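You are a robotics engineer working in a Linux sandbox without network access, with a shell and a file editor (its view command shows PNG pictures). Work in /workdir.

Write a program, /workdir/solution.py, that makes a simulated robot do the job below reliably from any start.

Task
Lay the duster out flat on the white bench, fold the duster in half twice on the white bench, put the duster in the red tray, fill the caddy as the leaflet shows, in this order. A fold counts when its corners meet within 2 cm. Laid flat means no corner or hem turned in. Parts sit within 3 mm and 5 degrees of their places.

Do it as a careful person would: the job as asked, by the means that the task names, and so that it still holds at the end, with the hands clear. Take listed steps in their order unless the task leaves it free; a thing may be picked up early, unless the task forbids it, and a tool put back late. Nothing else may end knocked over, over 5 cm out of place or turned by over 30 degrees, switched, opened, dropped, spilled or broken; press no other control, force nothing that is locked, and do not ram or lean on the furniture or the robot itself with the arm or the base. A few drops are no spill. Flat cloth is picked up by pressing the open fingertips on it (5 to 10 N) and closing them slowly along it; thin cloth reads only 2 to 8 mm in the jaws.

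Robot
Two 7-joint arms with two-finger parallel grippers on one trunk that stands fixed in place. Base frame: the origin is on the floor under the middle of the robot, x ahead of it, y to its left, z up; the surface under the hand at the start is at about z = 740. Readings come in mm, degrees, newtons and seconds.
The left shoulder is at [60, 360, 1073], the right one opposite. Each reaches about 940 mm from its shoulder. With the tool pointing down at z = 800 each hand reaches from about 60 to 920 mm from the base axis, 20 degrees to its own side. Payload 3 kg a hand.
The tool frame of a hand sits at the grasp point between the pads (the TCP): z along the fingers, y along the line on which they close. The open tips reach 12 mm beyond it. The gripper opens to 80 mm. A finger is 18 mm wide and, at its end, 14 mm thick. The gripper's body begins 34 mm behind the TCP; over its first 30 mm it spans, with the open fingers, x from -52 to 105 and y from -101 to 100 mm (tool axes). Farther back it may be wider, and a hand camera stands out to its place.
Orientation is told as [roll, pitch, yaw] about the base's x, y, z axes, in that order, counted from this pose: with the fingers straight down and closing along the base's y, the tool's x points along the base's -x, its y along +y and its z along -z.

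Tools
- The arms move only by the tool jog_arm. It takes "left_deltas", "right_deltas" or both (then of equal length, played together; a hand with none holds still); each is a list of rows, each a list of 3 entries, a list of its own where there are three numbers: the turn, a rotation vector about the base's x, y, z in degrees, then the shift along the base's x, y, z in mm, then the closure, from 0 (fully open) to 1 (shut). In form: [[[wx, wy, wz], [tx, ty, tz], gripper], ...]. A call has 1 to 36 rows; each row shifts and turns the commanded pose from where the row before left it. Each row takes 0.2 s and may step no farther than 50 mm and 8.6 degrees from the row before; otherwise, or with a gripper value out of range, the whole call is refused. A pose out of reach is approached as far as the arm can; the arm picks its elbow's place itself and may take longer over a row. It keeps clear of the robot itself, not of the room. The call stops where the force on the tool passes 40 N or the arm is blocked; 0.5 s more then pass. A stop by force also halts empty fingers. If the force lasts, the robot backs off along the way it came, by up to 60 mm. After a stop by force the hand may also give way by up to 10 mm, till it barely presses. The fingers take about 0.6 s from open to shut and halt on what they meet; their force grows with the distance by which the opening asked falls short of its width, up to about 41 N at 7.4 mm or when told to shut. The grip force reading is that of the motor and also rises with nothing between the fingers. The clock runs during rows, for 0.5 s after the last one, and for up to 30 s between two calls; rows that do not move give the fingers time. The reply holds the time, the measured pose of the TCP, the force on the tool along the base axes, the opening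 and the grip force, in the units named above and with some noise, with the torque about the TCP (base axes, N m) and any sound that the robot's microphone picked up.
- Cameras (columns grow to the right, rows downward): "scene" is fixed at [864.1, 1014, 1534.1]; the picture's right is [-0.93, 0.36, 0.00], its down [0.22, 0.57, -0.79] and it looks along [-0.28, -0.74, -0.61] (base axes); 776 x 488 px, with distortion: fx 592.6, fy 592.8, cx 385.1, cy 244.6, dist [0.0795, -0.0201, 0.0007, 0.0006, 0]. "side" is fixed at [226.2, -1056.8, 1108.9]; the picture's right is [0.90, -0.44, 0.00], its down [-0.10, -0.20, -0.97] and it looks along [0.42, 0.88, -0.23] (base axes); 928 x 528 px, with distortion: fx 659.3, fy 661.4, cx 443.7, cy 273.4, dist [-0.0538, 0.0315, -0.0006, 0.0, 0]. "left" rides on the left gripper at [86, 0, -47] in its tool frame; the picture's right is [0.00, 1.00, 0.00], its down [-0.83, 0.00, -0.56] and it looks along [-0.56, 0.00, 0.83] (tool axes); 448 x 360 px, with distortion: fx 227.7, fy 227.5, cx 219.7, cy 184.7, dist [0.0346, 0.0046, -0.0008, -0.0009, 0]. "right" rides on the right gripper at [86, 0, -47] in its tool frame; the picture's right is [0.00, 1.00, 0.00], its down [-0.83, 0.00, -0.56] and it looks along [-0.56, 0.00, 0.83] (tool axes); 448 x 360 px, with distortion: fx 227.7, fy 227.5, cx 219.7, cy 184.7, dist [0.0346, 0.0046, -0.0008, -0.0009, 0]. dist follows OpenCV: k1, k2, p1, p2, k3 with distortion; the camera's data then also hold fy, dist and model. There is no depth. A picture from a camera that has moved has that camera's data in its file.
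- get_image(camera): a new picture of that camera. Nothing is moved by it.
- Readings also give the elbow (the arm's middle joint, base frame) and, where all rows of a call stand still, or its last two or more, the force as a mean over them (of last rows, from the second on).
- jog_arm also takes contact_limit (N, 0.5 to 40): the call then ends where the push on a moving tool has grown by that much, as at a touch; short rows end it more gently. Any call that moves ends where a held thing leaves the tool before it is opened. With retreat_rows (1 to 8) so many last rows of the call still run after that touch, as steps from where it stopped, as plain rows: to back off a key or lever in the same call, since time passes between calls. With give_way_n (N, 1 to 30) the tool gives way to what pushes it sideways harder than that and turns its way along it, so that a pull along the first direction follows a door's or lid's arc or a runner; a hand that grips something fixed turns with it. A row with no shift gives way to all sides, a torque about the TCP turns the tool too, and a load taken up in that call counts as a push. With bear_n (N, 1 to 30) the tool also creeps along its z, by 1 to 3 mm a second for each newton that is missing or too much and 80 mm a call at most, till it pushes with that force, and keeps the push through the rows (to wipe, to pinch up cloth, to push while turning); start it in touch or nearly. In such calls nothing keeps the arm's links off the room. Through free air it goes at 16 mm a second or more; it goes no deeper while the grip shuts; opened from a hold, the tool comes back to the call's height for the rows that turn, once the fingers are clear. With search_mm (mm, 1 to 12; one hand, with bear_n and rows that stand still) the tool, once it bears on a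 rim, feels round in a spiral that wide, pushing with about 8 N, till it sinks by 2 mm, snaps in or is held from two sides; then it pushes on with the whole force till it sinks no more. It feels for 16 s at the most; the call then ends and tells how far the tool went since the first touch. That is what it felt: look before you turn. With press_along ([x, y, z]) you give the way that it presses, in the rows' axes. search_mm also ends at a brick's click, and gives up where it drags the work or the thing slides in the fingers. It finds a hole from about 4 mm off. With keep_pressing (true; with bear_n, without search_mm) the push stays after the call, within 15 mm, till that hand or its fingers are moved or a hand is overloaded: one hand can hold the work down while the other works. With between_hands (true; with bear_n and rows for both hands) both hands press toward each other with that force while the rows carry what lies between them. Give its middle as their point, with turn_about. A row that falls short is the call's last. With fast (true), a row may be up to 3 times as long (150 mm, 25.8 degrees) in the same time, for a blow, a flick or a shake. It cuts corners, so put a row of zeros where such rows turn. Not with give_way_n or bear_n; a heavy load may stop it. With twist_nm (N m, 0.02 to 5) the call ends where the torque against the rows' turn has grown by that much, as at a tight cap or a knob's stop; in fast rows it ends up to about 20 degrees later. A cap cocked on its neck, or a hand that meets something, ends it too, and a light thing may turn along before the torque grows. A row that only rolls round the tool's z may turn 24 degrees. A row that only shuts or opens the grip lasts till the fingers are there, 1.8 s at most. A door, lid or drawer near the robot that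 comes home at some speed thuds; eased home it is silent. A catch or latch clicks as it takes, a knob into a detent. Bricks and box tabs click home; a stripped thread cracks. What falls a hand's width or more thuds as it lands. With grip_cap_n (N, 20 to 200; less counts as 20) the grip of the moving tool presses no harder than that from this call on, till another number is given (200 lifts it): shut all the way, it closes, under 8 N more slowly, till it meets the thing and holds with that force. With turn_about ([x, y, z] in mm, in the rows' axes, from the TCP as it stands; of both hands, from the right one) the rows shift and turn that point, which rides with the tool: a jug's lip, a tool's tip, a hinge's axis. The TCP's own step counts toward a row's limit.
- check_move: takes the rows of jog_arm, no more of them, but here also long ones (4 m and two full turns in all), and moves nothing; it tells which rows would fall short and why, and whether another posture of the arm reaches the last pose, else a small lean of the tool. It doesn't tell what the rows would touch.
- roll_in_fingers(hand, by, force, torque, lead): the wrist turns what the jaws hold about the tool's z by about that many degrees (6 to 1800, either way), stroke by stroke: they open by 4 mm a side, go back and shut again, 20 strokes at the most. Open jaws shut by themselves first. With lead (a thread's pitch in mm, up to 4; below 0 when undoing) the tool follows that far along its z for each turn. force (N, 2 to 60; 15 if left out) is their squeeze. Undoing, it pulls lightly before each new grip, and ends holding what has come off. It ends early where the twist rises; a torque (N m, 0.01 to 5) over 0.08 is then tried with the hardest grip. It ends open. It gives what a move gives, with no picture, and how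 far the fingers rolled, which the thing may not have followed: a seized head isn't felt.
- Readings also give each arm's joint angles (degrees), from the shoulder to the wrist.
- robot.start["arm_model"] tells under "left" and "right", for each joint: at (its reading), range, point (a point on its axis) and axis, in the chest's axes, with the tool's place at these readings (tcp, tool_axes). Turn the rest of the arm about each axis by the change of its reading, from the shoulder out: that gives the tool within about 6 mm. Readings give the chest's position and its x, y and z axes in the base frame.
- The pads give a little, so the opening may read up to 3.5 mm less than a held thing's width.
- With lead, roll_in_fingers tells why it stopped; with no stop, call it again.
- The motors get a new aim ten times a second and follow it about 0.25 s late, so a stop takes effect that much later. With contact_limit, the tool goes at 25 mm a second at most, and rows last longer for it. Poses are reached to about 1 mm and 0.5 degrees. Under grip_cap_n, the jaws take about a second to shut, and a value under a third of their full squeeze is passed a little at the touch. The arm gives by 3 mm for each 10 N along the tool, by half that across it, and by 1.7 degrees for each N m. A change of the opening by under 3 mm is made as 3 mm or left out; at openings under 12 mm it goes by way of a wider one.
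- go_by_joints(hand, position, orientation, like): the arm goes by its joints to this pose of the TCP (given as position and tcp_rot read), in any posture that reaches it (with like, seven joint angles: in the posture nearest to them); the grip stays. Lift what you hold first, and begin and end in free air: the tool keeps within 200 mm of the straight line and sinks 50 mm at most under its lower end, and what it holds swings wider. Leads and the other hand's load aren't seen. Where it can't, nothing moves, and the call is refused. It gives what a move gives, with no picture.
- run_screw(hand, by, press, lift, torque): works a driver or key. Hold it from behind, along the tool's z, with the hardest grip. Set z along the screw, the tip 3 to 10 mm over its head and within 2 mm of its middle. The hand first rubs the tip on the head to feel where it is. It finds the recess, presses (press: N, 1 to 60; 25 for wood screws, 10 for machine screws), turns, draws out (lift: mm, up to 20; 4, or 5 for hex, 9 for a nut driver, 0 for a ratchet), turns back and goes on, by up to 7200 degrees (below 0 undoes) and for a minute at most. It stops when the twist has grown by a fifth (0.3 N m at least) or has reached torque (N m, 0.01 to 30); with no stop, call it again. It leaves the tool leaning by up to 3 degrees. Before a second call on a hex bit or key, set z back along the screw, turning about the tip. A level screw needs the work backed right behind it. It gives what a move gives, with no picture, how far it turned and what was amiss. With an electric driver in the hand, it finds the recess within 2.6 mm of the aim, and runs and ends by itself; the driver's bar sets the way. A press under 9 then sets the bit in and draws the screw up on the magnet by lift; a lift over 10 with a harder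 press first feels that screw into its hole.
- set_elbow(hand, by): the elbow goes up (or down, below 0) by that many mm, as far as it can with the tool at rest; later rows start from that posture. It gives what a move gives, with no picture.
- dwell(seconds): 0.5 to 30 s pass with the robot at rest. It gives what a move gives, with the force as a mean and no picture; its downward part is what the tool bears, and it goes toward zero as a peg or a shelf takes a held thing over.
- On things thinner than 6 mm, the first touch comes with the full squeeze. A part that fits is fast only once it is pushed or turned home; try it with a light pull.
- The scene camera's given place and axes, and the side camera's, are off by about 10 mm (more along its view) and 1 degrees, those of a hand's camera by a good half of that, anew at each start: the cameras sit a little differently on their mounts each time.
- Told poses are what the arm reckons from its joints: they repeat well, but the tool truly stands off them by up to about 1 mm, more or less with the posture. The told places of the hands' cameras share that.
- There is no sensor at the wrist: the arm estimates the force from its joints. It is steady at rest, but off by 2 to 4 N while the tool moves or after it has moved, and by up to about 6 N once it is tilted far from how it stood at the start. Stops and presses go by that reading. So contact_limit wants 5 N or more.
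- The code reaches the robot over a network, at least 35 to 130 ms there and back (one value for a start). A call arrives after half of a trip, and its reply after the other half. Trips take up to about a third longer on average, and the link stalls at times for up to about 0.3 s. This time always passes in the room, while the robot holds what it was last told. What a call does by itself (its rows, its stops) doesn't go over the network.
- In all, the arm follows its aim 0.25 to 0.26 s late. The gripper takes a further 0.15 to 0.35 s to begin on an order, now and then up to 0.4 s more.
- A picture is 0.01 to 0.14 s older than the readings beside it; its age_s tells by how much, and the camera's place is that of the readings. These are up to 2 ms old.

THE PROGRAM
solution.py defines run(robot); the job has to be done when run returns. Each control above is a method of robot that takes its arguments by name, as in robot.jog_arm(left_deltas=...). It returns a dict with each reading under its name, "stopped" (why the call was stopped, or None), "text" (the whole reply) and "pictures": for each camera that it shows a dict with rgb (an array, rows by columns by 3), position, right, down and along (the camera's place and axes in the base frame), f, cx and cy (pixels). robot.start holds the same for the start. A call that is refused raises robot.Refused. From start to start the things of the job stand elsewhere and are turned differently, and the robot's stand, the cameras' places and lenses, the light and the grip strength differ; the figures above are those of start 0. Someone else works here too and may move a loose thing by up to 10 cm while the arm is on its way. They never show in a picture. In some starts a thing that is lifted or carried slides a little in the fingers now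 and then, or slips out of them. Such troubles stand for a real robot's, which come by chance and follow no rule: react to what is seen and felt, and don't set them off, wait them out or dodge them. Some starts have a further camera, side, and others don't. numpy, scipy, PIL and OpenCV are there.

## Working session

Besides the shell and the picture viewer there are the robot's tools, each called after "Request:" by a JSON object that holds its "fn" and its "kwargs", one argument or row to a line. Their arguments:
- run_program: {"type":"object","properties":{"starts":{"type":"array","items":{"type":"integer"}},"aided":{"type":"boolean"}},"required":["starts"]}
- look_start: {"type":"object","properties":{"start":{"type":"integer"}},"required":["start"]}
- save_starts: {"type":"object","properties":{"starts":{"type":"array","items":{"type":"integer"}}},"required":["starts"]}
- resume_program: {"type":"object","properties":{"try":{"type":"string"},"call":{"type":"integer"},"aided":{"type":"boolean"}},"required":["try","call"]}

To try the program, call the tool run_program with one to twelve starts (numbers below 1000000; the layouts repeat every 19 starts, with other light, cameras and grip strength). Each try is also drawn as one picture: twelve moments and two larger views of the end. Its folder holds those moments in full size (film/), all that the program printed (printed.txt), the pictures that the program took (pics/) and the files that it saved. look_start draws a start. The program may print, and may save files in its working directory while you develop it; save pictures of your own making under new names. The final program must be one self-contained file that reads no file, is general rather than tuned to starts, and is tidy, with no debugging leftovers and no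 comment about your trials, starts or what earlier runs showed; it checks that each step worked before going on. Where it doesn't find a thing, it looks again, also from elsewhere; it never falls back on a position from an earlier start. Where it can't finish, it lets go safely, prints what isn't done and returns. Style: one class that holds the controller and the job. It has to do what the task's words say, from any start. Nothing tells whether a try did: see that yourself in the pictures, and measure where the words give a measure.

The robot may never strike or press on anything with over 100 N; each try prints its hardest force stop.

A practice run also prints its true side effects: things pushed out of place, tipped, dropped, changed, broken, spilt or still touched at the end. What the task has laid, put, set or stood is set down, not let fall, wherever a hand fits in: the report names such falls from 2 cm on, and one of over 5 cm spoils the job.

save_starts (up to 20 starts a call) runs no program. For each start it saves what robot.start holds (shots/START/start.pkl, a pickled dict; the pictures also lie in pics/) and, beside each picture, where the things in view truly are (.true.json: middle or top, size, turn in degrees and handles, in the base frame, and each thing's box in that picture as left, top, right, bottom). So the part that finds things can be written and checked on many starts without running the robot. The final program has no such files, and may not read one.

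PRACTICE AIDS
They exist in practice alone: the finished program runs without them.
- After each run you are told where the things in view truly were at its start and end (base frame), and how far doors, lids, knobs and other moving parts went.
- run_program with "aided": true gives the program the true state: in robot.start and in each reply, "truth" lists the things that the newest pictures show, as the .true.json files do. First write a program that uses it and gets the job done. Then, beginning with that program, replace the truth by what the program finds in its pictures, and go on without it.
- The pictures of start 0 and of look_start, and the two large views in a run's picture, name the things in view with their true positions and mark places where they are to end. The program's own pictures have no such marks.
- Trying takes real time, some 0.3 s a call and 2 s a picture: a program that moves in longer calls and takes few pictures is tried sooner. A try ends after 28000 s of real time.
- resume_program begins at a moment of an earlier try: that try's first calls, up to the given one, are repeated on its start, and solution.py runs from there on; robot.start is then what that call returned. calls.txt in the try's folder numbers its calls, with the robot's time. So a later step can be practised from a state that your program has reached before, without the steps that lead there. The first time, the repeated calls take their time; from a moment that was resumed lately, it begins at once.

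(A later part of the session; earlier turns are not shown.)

```bash
cd /workdir; cat src/c_see.py src/e_shape.py src/h_main.py
```

```text
    # ---------------------------------------------------------------- cameras

    def picture(self, camera):
        shot = self.robot.get_image(camera=camera)['pictures'][camera]
        view = {'camera': camera, 'rgb': np.asarray(shot['rgb']), 'place': np.array(shot['position'], float),
                'axes': np.column_stack([shot['right'], shot['down'], shot['along']]),
                'focal': np.array([shot['f'], shot.get('fy', shot['f'])]), 'centre': np.array([shot['cx'], shot['cy']]),
                'dist': np.array(shot.get('dist', np.zeros(5)), float)}
        return self.toned(view)

    def toned(self, view):
        """Adds each pixel's tone against the bench, whose shading is fitted as a smooth field."""
        soft = cv2.GaussianBlur(view['rgb'].astype(np.float32), (0, 0), 0.7) + 4
        rows, columns = np.indices(soft.shape[:2])
        x, y = columns / soft.shape[1] - 0.5, rows / soft.shape[0] - 0.5
        terms = np.stack([np.ones_like(x), x, y, x * x, x * y, y * y], -1)
        u, v = columns[:CLEAR_ROWS:6, ::6].ravel(), rows[:CLEAR_ROWS:6, ::6].ravel()
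        ground, light, basis = self.on_level(view, np.column_stack([u, v]), BENCH), np.log(soft[v, u]), terms[v, u]
        grey = np.ptp(light, axis=1) < 0.3
        likely = grey & (ground[:, 0] > 250) & (ground[:, 0] < 950) & (np.abs(ground[:, 1]) < 620)
        likely = likely if likely.sum() > 50 else np.ones_like(grey)
        keep = likely & (light.mean(1) > np.percentile(light[likely].mean(1), 75) - 0.25)
        for _ in range(3):
            field = np.linalg.solve(basis[keep].T @ basis[keep] + np.diag([1e-6] + [0.3] * 5), basis[keep].T @ light[keep])
            keep = likely & (np.abs(light - basis @ field).max(1) < 0.15)
        red, green, blue = np.moveaxis(soft / np.exp(terms @ field), -1, 0)
        total = red + green + blue
        tones = np.stack([np.log(total / 3), (red - green) / total, ((red + green) / 2 - blue) / total], -1)
        return dict(view, soft=soft, tones=tones.astype(np.float32))

    def lens(self, view, mount=None):
        """The camera's place and axes, corrected by what is known of its mount."""
        mount = self.mount[view['camera']] if mount is None else mount
        return view['place'] + view['axes'] @ mount[:3], view['axes'] @ spin(mount[3:])

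    def project(self, view, points, mount=None):
        place, axes = self.lens(view, mount)
        local = (np.asarray(points, float) - place) @ axes
        depth = np.maximum(local[..., 2], 1e-3)
        x, y = np.clip(local[..., 0] / depth, -3, 3), np.clip(local[..., 1] / depth, -3, 3)
        k1, k2, p1, p2, k3 = view['dist']
        r2 = np.minimum(x * x + y * y, 2.5)
        radial = 1 + r2 * (k1 + r2 * (k2 + r2 * k3))
        return np.stack([x * radial + 2 * p1 * x * y + p2 * (r2 + 2 * x * x),
                         y * radial + p1 * (r2 + 2 * y * y) + 2 * p2 * x * y], -1) * view['focal'] + view['centre']

    def on_level(self, view, pixels, z):
        """Where the lines of sight through these pixels meet the level z."""
        (fx, fy), (cx, cy) = view['focal'], view['centre']
        flat = cv2.undistortPoints(np.asarray(pixels, float).reshape(-1, 1, 2), np.array([[fx, 0, cx], [0, fy, cy], [0, 0, 1]]), view['dist'])
        place, axes = self.lens(view)
        lines = np.column_stack([flat[:, 0], np.ones(len(flat))]) @ axes.T
        return place + lines * ((z - place[2]) / np.minimum(lines[:, 2], -1e-3))[:, None]

    def tones_at(self, view, points):
        """The tones seen at these points, and which of them lie in the picture clear of the fingers."""
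        u, v = np.moveaxis(np.rint(self.project(view, points)).astype(int), -1, 0)
        seen = (u >= 0) & (u < view['rgb'].shape[1]) & (v >= 0) & (v < CLEAR_ROWS)
        return view['tones'][v * seen, u * seen], seen

    @staticmethod
    def aim(target, out, distance, slant=0.0):
        """The hand pose whose camera sees `target` clear of the fingers, from `slant` degrees toward `out`."""
        turn = facing(out, slant - 24)
        toward = spin(slant * np.cross(UP, unit(at(out, 0)))) @ UP
        return target + toward * distance - turn @ CAMERA, turn

    # ---------------------------------------------------------------- finding things

    @staticmethod
    def yellow(view):
        """For each pixel, the share of it that is duster."""
        red, green, blue = np.moveaxis(cv2.GaussianBlur(view['rgb'].astype(np.float32), (0, 0), 0.8), -1, 0)
        chroma = np.minimum(red, green) - blue
        sure = (chroma > 0.17 * (red + green + blue) + 6) & (green > 0.68 * red) & (green < 1.15 * red)
        sure = cv2.erode(sure.astype(np.uint8), np.ones((3, 3), np.uint8)).astype(np.float32)
        weight = cv2.blur(sure, (9, 9))
        level = cv2.blur(chroma * sure, (9, 9)) / np.maximum(weight, 1e-4)
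        return np.where(weight > 0.02, np.maximum(np.clip(chroma / np.maximum(level, 1), 0, 1), sure), 0).astype(np.float32)

    @staticmethod
    def red(view):
        return view['tones'][..., 1] * 2.5

    def patch(self, view, colour, height):
        """The outline of the largest patch of a colour on the bench, counter-clockwise with a point every 2 mm."""
        fine = cv2.resize(colour(view), None, fx=3, fy=3, interpolation=cv2.INTER_CUBIC)
        best, most, (low, high) = None, 7000.0, self.bench_area(0)
        for contour in cv2.findContours((fine > 0.5).astype(np.uint8), cv2.RETR_EXTERNAL, cv2.CHAIN_APPROX_NONE)[0]:
            if len(contour) > 200:
                points = self.on_level(view, (contour[:, 0] - 1.0) / 3, BENCH + height)[:, :2]
                size = cv2.contourArea(points.astype(np.float32))
                if size > most and np.all((low < points.mean(0)) & (points.mean(0) < high)):
                    best, most = points, size
        return None if best is None else evenly(np.mean([np.roll(best, k, 0) for k in range(-3, 4)], 0), 2.0)

    def likeness(self, views, marks, poses):
        """How well the marks match the pictures at each of these poses, from 0 to 1."""
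        cos, sin = np.cos(np.radians(poses[:, 2:])), np.sin(np.radians(poses[:, 2:]))
        points, normals = (np.stack([cos * m[:, 0] - sin * m[:, 1], sin * m[:, 0] + cos * m[:, 1], 0 * cos + m[:, 2]], -1) for m in (marks, marks[:, 3:]))
        points += np.column_stack([poses[:, :2], np.full(len(poses), BENCH)])[:, None]
        colour = np.hypot(marks[:, 7], marks[:, 8])
        spread = np.column_stack([0.07 + 0.28 * np.abs(marks[:, 6]) + colour, 0.016 + 0.27 * np.abs(marks[:, 7:9])])
        weight = np.maximum(marks[:, 9], 0) * (1 + 30 * colour)
        total, cover = 0.0, 0.15 * len(views)
        for view in views:
            tones, seen = self.tones_at(view, points)
            match = np.exp(-0.5 * (((tones - marks[:, 6:9]) / spread) ** 2).sum(-1)) * seen
            front = (normals * unit(self.lens(view)[0] - points)).sum(-1)
            own = weight * np.maximum(front - 0.15, 0)
            ring = (marks[:, 9] < 0) & (front < 0.15)
            share = (own * seen).sum(1) / (own.sum(1) + 1e-9)
            total = total + (own * match).sum(1) / (own.sum(1) + 1e-9) - 0.8 * share * (ring * match).sum(1) / (ring.sum(1) + 1e-9)
            cover = cover + share
        return total / cover

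    def search(self, views, thing, low, high, step, taken=None):
        """The best pose of a thing in a region, away from the points `taken`, with its likeness."""
        cells = np.stack(np.meshgrid(np.arange(low[0], high[0], step), np.arange(low[1], high[1], step), [thing['yaws'][len(thing['yaws']) // 2]]), -1).reshape(-1, 3)
        if taken is not None:
            cells = cells[cKDTree(taken[:, :2]).query(cells[:, :2], distance_upper_bound=20)[0] > 16]
        if not len(cells):
            return np.r_[low[:2], 0], 0.0
        cells = cells[np.argsort(-self.likeness(views, thing['key'], cells))[:250 if step < 10 else 700]]
        poses = np.array([(x, y, yaw) for x, y, _ in cells for yaw in thing['yaws']], float)
        turning = len(thing['yaws']) > 1
        moves = np.array([(x, y, yaw) for x in (-step, 0, step) for y in (-step, 0, step) for yaw in ((-12, 0, 12) if turning else (0,))])
        for scale in (0.5, 0.3, 0.15):
            poses = (poses[np.argsort(-self.likeness(views, thing['marks'], poses))[:6], None] + moves * scale).reshape(-1, 3)
        scores = self.likeness(views, thing['marks'], poses)
        return poses[np.argmax(scores)], scores.max()

    def edges(self, view, thing, pose, reach):
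        """Points on the thing's rim as seen, their outward directions, and the brightness steps found next to them."""
        hull = thing['hull']
        pixels = self.project(view, posed(hull, pose))
        ring = cv2.convexHull(pixels.astype(np.float32), returnPoints=False)[:, 0]
        points, normals = [], []
        for a, b in zip(ring, np.roll(ring, -1)):
            step = pixels[b] - pixels[a]
            count = int(np.clip(np.linalg.norm(step) / 3, 1, 60))
            trim = 0.06 if count > 4 else 0.0
            points += [hull[a] + (hull[b] - hull[a]) * (trim + (1 - 2 * trim) * (k + 0.5) / count) for k in range(count)]
            normals += [unit([step[1], -step[0]])] * count
        points, normals = np.array(points), np.array(normals)
        spots = self.project(view, posed(points, pose))
        offsets = np.arange(-reach - 1, reach + 1.1, 0.5)
        probes = (spots[:, None] + normals[:, None] * offsets[:, None]).astype(np.float32)
        colours = cv2.remap(view['soft'], probes[..., 0], probes[..., 1], cv2.INTER_LINEAR)
        slope = (colours[:, 4:] - colours[:, :-4]).sum(2)
        marks = thing['marks'][thing['marks'][:, 9] > 0]
        if marks[0, 6] > 0:
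            slope *= np.where(points[:, 2] > thing['height'] - 1, -1, 1)[:, None] if thing['upright'] else 1
        peak = np.clip(np.argmax(slope * np.exp(-(offsets[2:-2] / reach) ** 2 / 2), 1), 1, slope.shape[1] - 2)
        before, top, after = (slope[np.arange(len(peak)), peak + k] for k in (-1, 0, 1))
        shift = offsets[2 + peak] + 0.25 * np.clip((after - before) / np.maximum(2 * top - before - after, 1e-3), -2, 2)
        keep = (top > 22) & (spots > 3).all(1) & (spots[:, 0] < view['rgb'].shape[1] - 4) & (spots[:, 1] < CLEAR_ROWS + 8)
        return points[keep], normals[keep], (spots + normals * shift[:, None])[keep]

    def settle(self, views, thing, pose, reaches=(5, 3, 2), hand=None):
        """Fits the thing's rim to the pictures, and a hand's camera mount with it; also tells each view's agreement."""
        values = np.r_[pose, 0.0, self.mount[hand] if hand else []]
        for reach in reaches:
            found = [self.edges(view, thing, values[:3], reach) for view in views]

            def misfits(x):
                return [((self.project(view, posed(points, x), x[4:] if hand else None) - steps) * normals).sum(1) + x[3]
                        for view, (points, normals, steps) in zip(views, found)]

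            def misfit(x):
                return np.concatenate(misfits(x) + [(x[:3] - pose) * 0.01, x[3:4] * 2, x[4:] * np.array([0.04] * 3 + [0.5] * 3)[:len(x) - 4]])

            values = least_squares(misfit, values, loss='cauchy', f_scale=reach / 5).x
            if hand:
                self.mount[hand] = values[4:]
        return values[:3], np.array([np.mean(np.abs(m) < 0.8) if len(m) > 8 else np.nan for m in misfits(values)])

    def label_side(self, views, pose):
        """The caddy's pose, turned so that its dark pockets lie where they should."""
        rims = np.array([at(POCKETS[name], RIM) + ray(a) * PARTS[name]['girth'] * 0.42
                         for name in PARTS if PARTS[name]['round'] for a in range(0, 360, 20)])

        def lightness(candidate):
            return np.mean(np.concatenate([tones[seen, 0] for tones, seen in (self.tones_at(v, posed(rims, candidate)) for v in views)]))

        return min((pose, pose + [0, 0, 180]), key=lightness)

    def bench_edge(self, views, start, way):
        """How far the bench's top reaches from `start` along `way`."""
        runs = np.arange(0.0, 500.0, 4.0)
        points = at(start, BENCH) + runs[:, None, None] * way + np.linspace(-110, 110, 12)[:, None] * np.cross(UP, way)
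        dark, count = 0, 0
        for view in views:
            tones, seen = self.tones_at(view, points)
            dark = dark + (seen & (tones[..., 0] < -0.4) & (np.abs(tones[..., 2]) < 0.06) & (tones[..., 1] < 0.06)).sum(1)
            count = count + seen.sum(1)
        ends = np.flatnonzero((dark > 0.55 * count) | (count == 0))
        return runs[ends[0] if len(ends) else -1] - 10


    # ---------------------------------------------------------------- the duster's shape

    def see_duster(self, near, distance=470.0, height=2.0):
        """Looks down on the duster, from elsewhere too if it isn't at `near`, and returns its outline."""
        self.move({h: self.risen(h, 900) for h in HANDS})
        for hand in HANDS:
            self.unwind(hand)
        others = [np.array([self.near_edge + x, y, 0]) for x, y in ((200, -300), (250, -20), (350, -400), (250, -150))]
        for tries in range(7):
            self.move({'left': REST['left'] + (0.0,), 'right': self.aim(at(near, BENCH), -AHEAD, distance) + (0.0,)}, rest=1)
            self.view = self.picture('right')
            outline = self.patch(self.view, self.yellow, height)
            if outline is None:
                near, distance = others[tries % len(others)], 520.0
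                continue
            low, high = outline.min(0), outline.max(0)
            if tries > 3 or (max(near[0] - low[0], high[0] - near[0]) < 0.52 * distance and gap((low + high) / 2, near) < 130):
                return outline
            near, distance = np.clip((low + high) / 2, (420, -520, 0), (720, 40, 0)), max(distance, high[0] - low[0] + 40)
        raise GiveUp('the duster was not found on the bench')

    @staticmethod
    def spread(outline):
        """The share of the duster's full area that an outline covers."""
        return cv2.contourArea(outline[:, :2].astype(np.float32)) / SIDE ** 2

    @staticmethod
    def depth_in(outline, point):
        return cv2.pointPolygonTest(outline[:, :2].astype(np.float32), (float(point[0]), float(point[1])), True)

    @staticmethod
    def straight(outline, index, way, limit, slack):
        """How far the outline runs straight from a point, in which direction and through where."""
        points = outline[(index + way * np.arange(3, int(limit / 2) + 1)) % len(outline)]
        count = 12
        while count < len(points):
            along = unit(points[count] - points[0])
            if np.abs(np.cross(points[:count] - points[0], along)[:, 2]).max() > slack:
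                break
            count += 1
        count = max(12, count - 3)
        along = np.linalg.svd(points[:count] - points[:count].mean(0), full_matrices=False)[2][0]
        return 2.0 * (count + 2), along * np.sign(along @ (points[count - 1] - points[0])), points[:count].mean(0)

    def corners(self, outline):
        """The outline's pointed places, each with its two edges."""
        back, on = np.roll(outline, 12, 0) - outline, np.roll(outline, -12, 0) - outline
        opening = np.degrees(np.arctan2(np.cross(on, back)[:, 2], (on * back).sum(1))) % 360
        found = []
        for index in np.flatnonzero(opening < 135):
            if opening[index] > opening[(index + np.arange(-10, 11)) % len(outline)].min():
                continue
            (run0, edge0, mean0), (run1, edge1, mean1) = (self.straight(outline, index, way, 110, 5) for way in (-1, 1))
            angle = (heading(edge0) - heading(edge1)) % 360
            tip = outline[index]
            if 30 < angle < 140:
                cross = mean0 + edge0 * np.cross(mean1 - mean0, edge1)[2] / np.cross(edge0, edge1)[2]
                tip = cross if gap(cross, tip) < 9 else tip
            found.append({'index': index, 'tip': tip, 'back': edge0, 'on': edge1, 'angle': angle, 'run': min(run0, run1),
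                          'blunt': gap(tip, outline[index])})
        return found

    @staticmethod
    def frame(outline):
        """The four corners, a long side first, of the quadrangle that an outline follows; None if it follows none."""
        box = np.column_stack([cv2.boxPoints(cv2.minAreaRect(outline[:, :2].astype(np.float32))), np.zeros(4)])
        box = box if np.cross(box[1] - box[0], box[2] - box[1])[2] > 0 else box[::-1]
        for _ in range(2):
            lines = []
            for a, b in zip(box, np.roll(box, -1, 0)):
                run, off = (outline - a) @ unit(b - a), np.cross(unit(b - a), outline - a)[:, 2]
                points = outline[(run > 12) & (run < gap(a, b) - 12) & (np.abs(off) < 25)]
                if len(points) < 20:
                    return None
                lines.append((points.mean(0), np.linalg.svd(points - points.mean(0), full_matrices=False)[2][0]))
            box = np.array([m + e * np.cross(n - m, f)[2] / np.cross(e, f)[2] for (m, e), (n, f) in zip(lines[-1:] + lines[:-1], lines)])
        return box if gap(box[0], box[1]) > gap(box[1], box[2]) else np.roll(box, 1, 0)

    def flaws(self, outline, box, folds):
        """By how much each side of the box is too long, and by how much the outline misses each of its corners."""
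        off = np.abs([self.depth_in(box, point) for point in outline])
        apart = np.linalg.norm(outline[:, None] - box, axis=2)
        dents = np.array([max(apart[:, k].min(), off[apart.argmin(1) == k].max(initial=0)) for k in range(4)])
        return np.linalg.norm(box - np.roll(box, -1, 0), axis=1) - SIZES[folds] * 2, dents

    def creases(self, outline, height):
        """The area of dark lines, cast by turned hems and loose layers, well inside the outline in the latest picture."""
        low, size = outline.min(0)[:2], np.ptp(outline, axis=0).astype(int) + 1
        x, y = np.meshgrid(low[0] + np.arange(size[0]), low[1] + np.arange(size[1]))
        pixels = self.project(self.view, np.stack([x, y, np.full_like(x, BENCH + height)], -1)).astype(np.float32)
        light = np.log(cv2.remap(self.view['soft'][..., :2].sum(2), pixels, None, cv2.INTER_LINEAR, borderMode=cv2.BORDER_REPLICATE))
        inside = cv2.fillPoly(np.zeros(light.shape, np.uint8), [np.rint(outline[:, :2] - low).astype(np.int32)], 1)
        depth = cv2.distanceTransform(np.pad(inside, 1), cv2.DIST_L2, 3)[1:-1, 1:-1]
        weight = (depth > 4).astype(np.float32)
        fine, coarse = (cv2.GaussianBlur(light * weight, (0, 0), s) / (cv2.GaussianBlur(weight, (0, 0), s) + 1e-6) for s in (1.5, 7))
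        return int(np.sum((fine - coarse < -0.045) & (depth > 11)))

    # ---------------------------------------------------------------- the job

    def plan_bench(self):
        """Chooses where the tray waits, and the zone in which both hands reach all over the flat duster."""
        self.parking = np.array([min(self.near_edge + BENCH_DEPTH - 123, 955), self.right_edge + 147, 0])
        x = min(max(self.near_edge + 185, 520), self.parking[0] - 326)
        in_reach = SHOULDER['left'][1] - math.sqrt(776 ** 2 - (x + SIDE / 2 - 4 - SHOULDER['left'][0]) ** 2) - SIDE / 2 - 23
        self.zone = np.array([x, max(min(self.skins('tray', 'leaflet')[:, 1].min() - 285, -220), self.right_edge + 330, in_reach), 0])
        self.note('zone', self.zone.round(), 'parking', self.parking.round())

    def put_duster_away(self, heap):
        """Clears room on the bench, then flattens, folds and stows the duster."""
        self.plan_bench()
        self.move({'right': REST['right']})
        self.clear_zone(heap)
        self.move({'left': [self.risen('left', 950), REST['left']]})
        near = heap.mean(0)
        for _ in range(8):
            for _ in range(4):
                if self.tray_home is None or gap(self.things['tray'][1], self.parking) < 40:
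                    break
                outline = self.see_duster(near)
                if np.abs(outline - at(self.things['tray'][1], 0)).max(1).min() > 130:
                    break
                self.draw_out(outline, None)
            self.slide_tray(self.parking)
            if self.stow(self.fold_duster(near)):
                return
            near = self.zone
        raise GiveUp('the duster is not folded and in the tray')

    def stand_clear(self):
        """Sets down whatever a hand still holds and takes both hands up and away."""
        for hand in HANDS:
            if self.holds(hand):
                self.move({hand: (at(self.place(hand), TOUCH + 10),)}, 5, contact_limit=6)
                self.jaws({hand: min(80, self.width(hand) + 30)})
            self.move({hand: self.risen(hand, 980)})
        self.move({h: REST[h] + (0.0,) for h in HANDS})

    def work(self):
        steps = ['lay the duster flat, fold it twice and put it in the tray', 'fill the caddy']
        try:
            heap = self.survey()
            try:
                self.put_duster_away(heap)
                steps.pop(0)
            finally:
                if self.tray_home is not None:
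                    self.slide_tray(self.tray_home)
            self.fill_caddy()
            print('The job is done.')
        except (GiveUp, self.robot.Refused) as reason:
            print('Not done: %s (%s).' % ('; '.join(steps), reason))
        self.stand_clear()
```

```bash
cd /workdir; cat dev.py e25.py; ls runs/048_start95
```

```text
import time, pickle, json, traceback
class TimeUp(Exception): pass
class Spy:
    def __init__(s, robot): s.r = robot; s.start = robot.start; s.Refused = robot.Refused; s.truth = {}; s.n = 0; s.take(robot.start); s.t0 = time.time(); s.limit = 1e9
    def take(s, rep):
        for t in rep.get('truth', []) or []: s.truth[t['name'] + ('_top' if 'top' in t else '')] = t
        return rep
    def __getattr__(s, k):
        def f(**kw):
            if time.time() - s.t0 > s.limit: raise TimeUp()
            s.n += 1
            return s.take(getattr(s.r, k)(**kw))
        return f
class Dev(Job):
    short, tilt, spare, deeper, harder, thick, twist, sidestep, stretch, shear_limit = (25, 25), 15.0, 2.0, 7, 4, 3.0, 0.0, 0.0, 0.3, 8
    arc = ((0.12, 55), (0.32, 102), (0.5, 116), (0.68, 102), (0.86, 58), (0.97, 26), (1, 14))
    leans, undo = ((10, 6, 0, 20), (6, 10, 0, 20)), (34, False)
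    stow_route, crease_limit, dent_limit = ((260, 830), (120, 830), (35, 798), (0, 774)), (9999, 250, 400), (13, 5.6, 8)
    def variant(j): return ''
    def adopt(j):
        j.robot.get_image(camera='scene'); T = j.T
        B = T['white bench_top']['top']; j.near_edge, j.right_edge = B[0] - 340, B[1] - 590
        j.things['tray'] = TRAY, np.array([min(j.near_edge + 557, 955), j.right_edge + 147, 0]); j.things['caddy'] = CADDY, j.true('caddy')
        j.tray_home = np.array([B[0] - 150, B[1] - 325, 0])
        for k in PARTS:
            if j.true(k) is not None: j.things[k] = UPRIGHT[k], j.true(k)
        key = min(MOUNTS, key=lambda m: gap(m[0], j.true('caddy')))
        j.mount = {h: np.array(m) for h, m in zip(HANDS, key[1:])}
        j.parking = j.things['tray'][1].copy()
        j.zone = np.array([min(max(j.near_edge + 185, 520), min(j.near_edge + 557, 955) - 318), np.clip(j.skins('tray')[:, 1].min() - 285, j.right_edge + 330, -220), 0])
    last = None
    def laid(self, kind, ends): pass
    def __init__(self, robot):
        self.t0 = time.time(); self.shots = []
        super().__init__(Spy(robot)); self.T = self.robot.truth
        self.rng = np.random.default_rng(int(self.place('left').sum() * 10 + self.place('right').sum() * 7))
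    def note(self, *a):
        if a:
            with open('log.txt', 'a') as f: print('[%3d %5.1f|%4.0f]' % (self.robot.n, self.now['time'], time.time() - self.t0), *a, file=f)
    def picture(self, cam):
        w = super().picture(cam); v = {k: x for k, x in w.items() if k not in ('soft', 'tones')}
        v['truth'] = json.loads(json.dumps(self.T)); v['n'] = self.robot.n; v['mount'] = self.mount[cam].copy()
        v['last'] = self.last; v['tcp'] = self.place(cam); v['turn'] = self.turn(cam); v['width'] = self.width(cam)
        with open('views.pkl', 'ab') as f: pickle.dump(v, f)
        return w
    def true(self, name):
        for k, t in self.T.items():
            if k.split()[-1] == name: return np.r_[t['centre'][:2], t.get('yaw', 0)]
    def probe(self, a=None, b=None, c=None):
        if not self.T: return ''
        if isinstance(a, str) and a == 'pocket': return 'pocket err %s' % (posed(at(POCKETS[b], 0), c) - posed(at(POCKETS[b], 0), self.true('caddy')))[:2].round(1)
        if isinstance(a, str):
            if self.true(a) is None: return ''
            e = b - self.true(a); e[2] = wrap(e[2], 90 if a == 'tray' else 180); return 'err %s' % e.round(1)
        c = np.array(self.T['duster']['own_corners'], float)
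        if a is None: return 'spread %.0f %s' % (max(np.linalg.norm(p - q) for p in c for q in c), (c - c.mean(0)).round().astype(int).tolist())
        k = np.argsort(c @ a); c = c[k]
        return [((p - q if p[2] > q[2] else q - p) @ np.column_stack([np.cross(a, UP), a, UP])).round().tolist() for p, q in (c[:2], c[2:])]
    def see_duster(self, *a, **k):
        o = super().see_duster(*a, **k); d = self.T.get('duster')
        if d: self.note('TRUE', np.array(d['own_corners'], int).tolist(), 'top', d['top_z'], 'open', d['lies_open'])
        self.vary()
        return o
    def vary(self): pass
    def survey(self):
        heap = super().survey()
        if self.T:
            B = self.T['white bench_top']['top']
            self.note('SURVEY edges', round(self.near_edge - B[0] + 340), round(self.right_edge - B[1] + 590), {k: (p - self.true(k))[:2].round(1).tolist() for k, (_, p) in self.things.items() if k != 'leaflet' and self.true(k) is not None})
        return heap
def guarded(j, limit, f):
    j.robot.limit = limit
    try: f()
    except (GiveUp, TimeUp) as e: j.note('END', repr(e))
    except Exception: j.note('CRASH', traceback.format_exc())
    else: j.note('END ok')

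ARCS = {'hinge': Dev.arc, 'low': ((0.1, 40), (0.3, 64), (0.6, 64), (0.86, 42), (0.97, 22), (1, 14)),
        'over': Dev.arc[:-1] + ((1.05, 14), (1, 14))}
class Exp(Dev):
    kind = 'hinge'
    def corners_now(j):
        return np.array(j.T['duster']['own_corners'], float)
    def error(j, folds):
        c = j.corners_now()[:, :2]; d = np.linalg.norm(c[:, None] - c, axis=2)
        return d.max() if folds == 2 else (d + 999 * np.eye(4)).min(1).max()
    def variant(j): return '%s side %.1f' % (j.kind, j.sidestep)
    def open_up(j, outline):
        r = j.rng
        j.shear_limit, j.sidestep = [(7, 0.0), (99, 0.5)][int(r.random() < 0.35)]
        j.stretch = float(r.choice([0.3, 0.5]))
        j.undo = [(34, False), (10, True)][r.integers(2)]
        high = int(r.choice([812, 830, 855])); j.stow_route = ((260, high), (120, high), (35, 798), (0, 774))
        j.leans = ((int(r.choice([4, 10])), 10, 6, 0, 20), (6, 10, 0, 20))
        return super().open_up(outline)
    def fold(j, box, folds):
        j.kind = 'hinge' if folds else str(j.rng.choice(['hinge', 'low', 'over'])); j.arc = ARCS[j.kind]
        return super().fold(box, folds)
    def laid(j, kind, start):
        if kind in ('pinched', 'placed'):
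            j.last = kind
            for h in HANDS: j.picture(h)
            j.last = None
            j.note('STAGE', kind, j.corners_now().astype(int).tolist(), [j.place(h).round().astype(int).tolist() for h in HANDS], [j.width(h) for h in HANDS])
        if kind == 'staged':
            for out, slant, dist in ((135, 40, 170), (135, 60, 140)):
                pose = j.aim(at(start + 70 * (ACROSS - AHEAD), BENCH + 10), ray(out), dist, slant)
                way = {'left': [j.risen('left', 900), (at(pose[0], 900), pose[1], 0.0), (pose[0],)]}
                j.move({'right': [j.risen('right', 950), REST['right']]})
                ok = j.reachable(way); j.note('view', ok, round(j.clearance(*pose, 80, j.skins())))
                if ok and j.clearance(*pose, 80, j.skins()) > 10:
                    j.move(way, rest=1); j.last = 'slant'; j.picture('left'); j.last = None
    def neat(j, outline, box, folds, level=0.0):
        seen = super().neat(outline, box, folds, level)
        if not folds: return seen
        e = j.error(folds); j.note('VERDICT', folds, level, seen, 'true %.0f' % e, 'fumbles', j.fumbles)
        return e < (13.5, 34)[folds - 1] + 8 * (j.now['time'] > 560)
def run(robot):
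    j = Exp(robot)
    guarded(j, 3900, j.work)
calls.txt
film
film.png
log.txt
pics
printed.txt
solution.py
views.pkl
```

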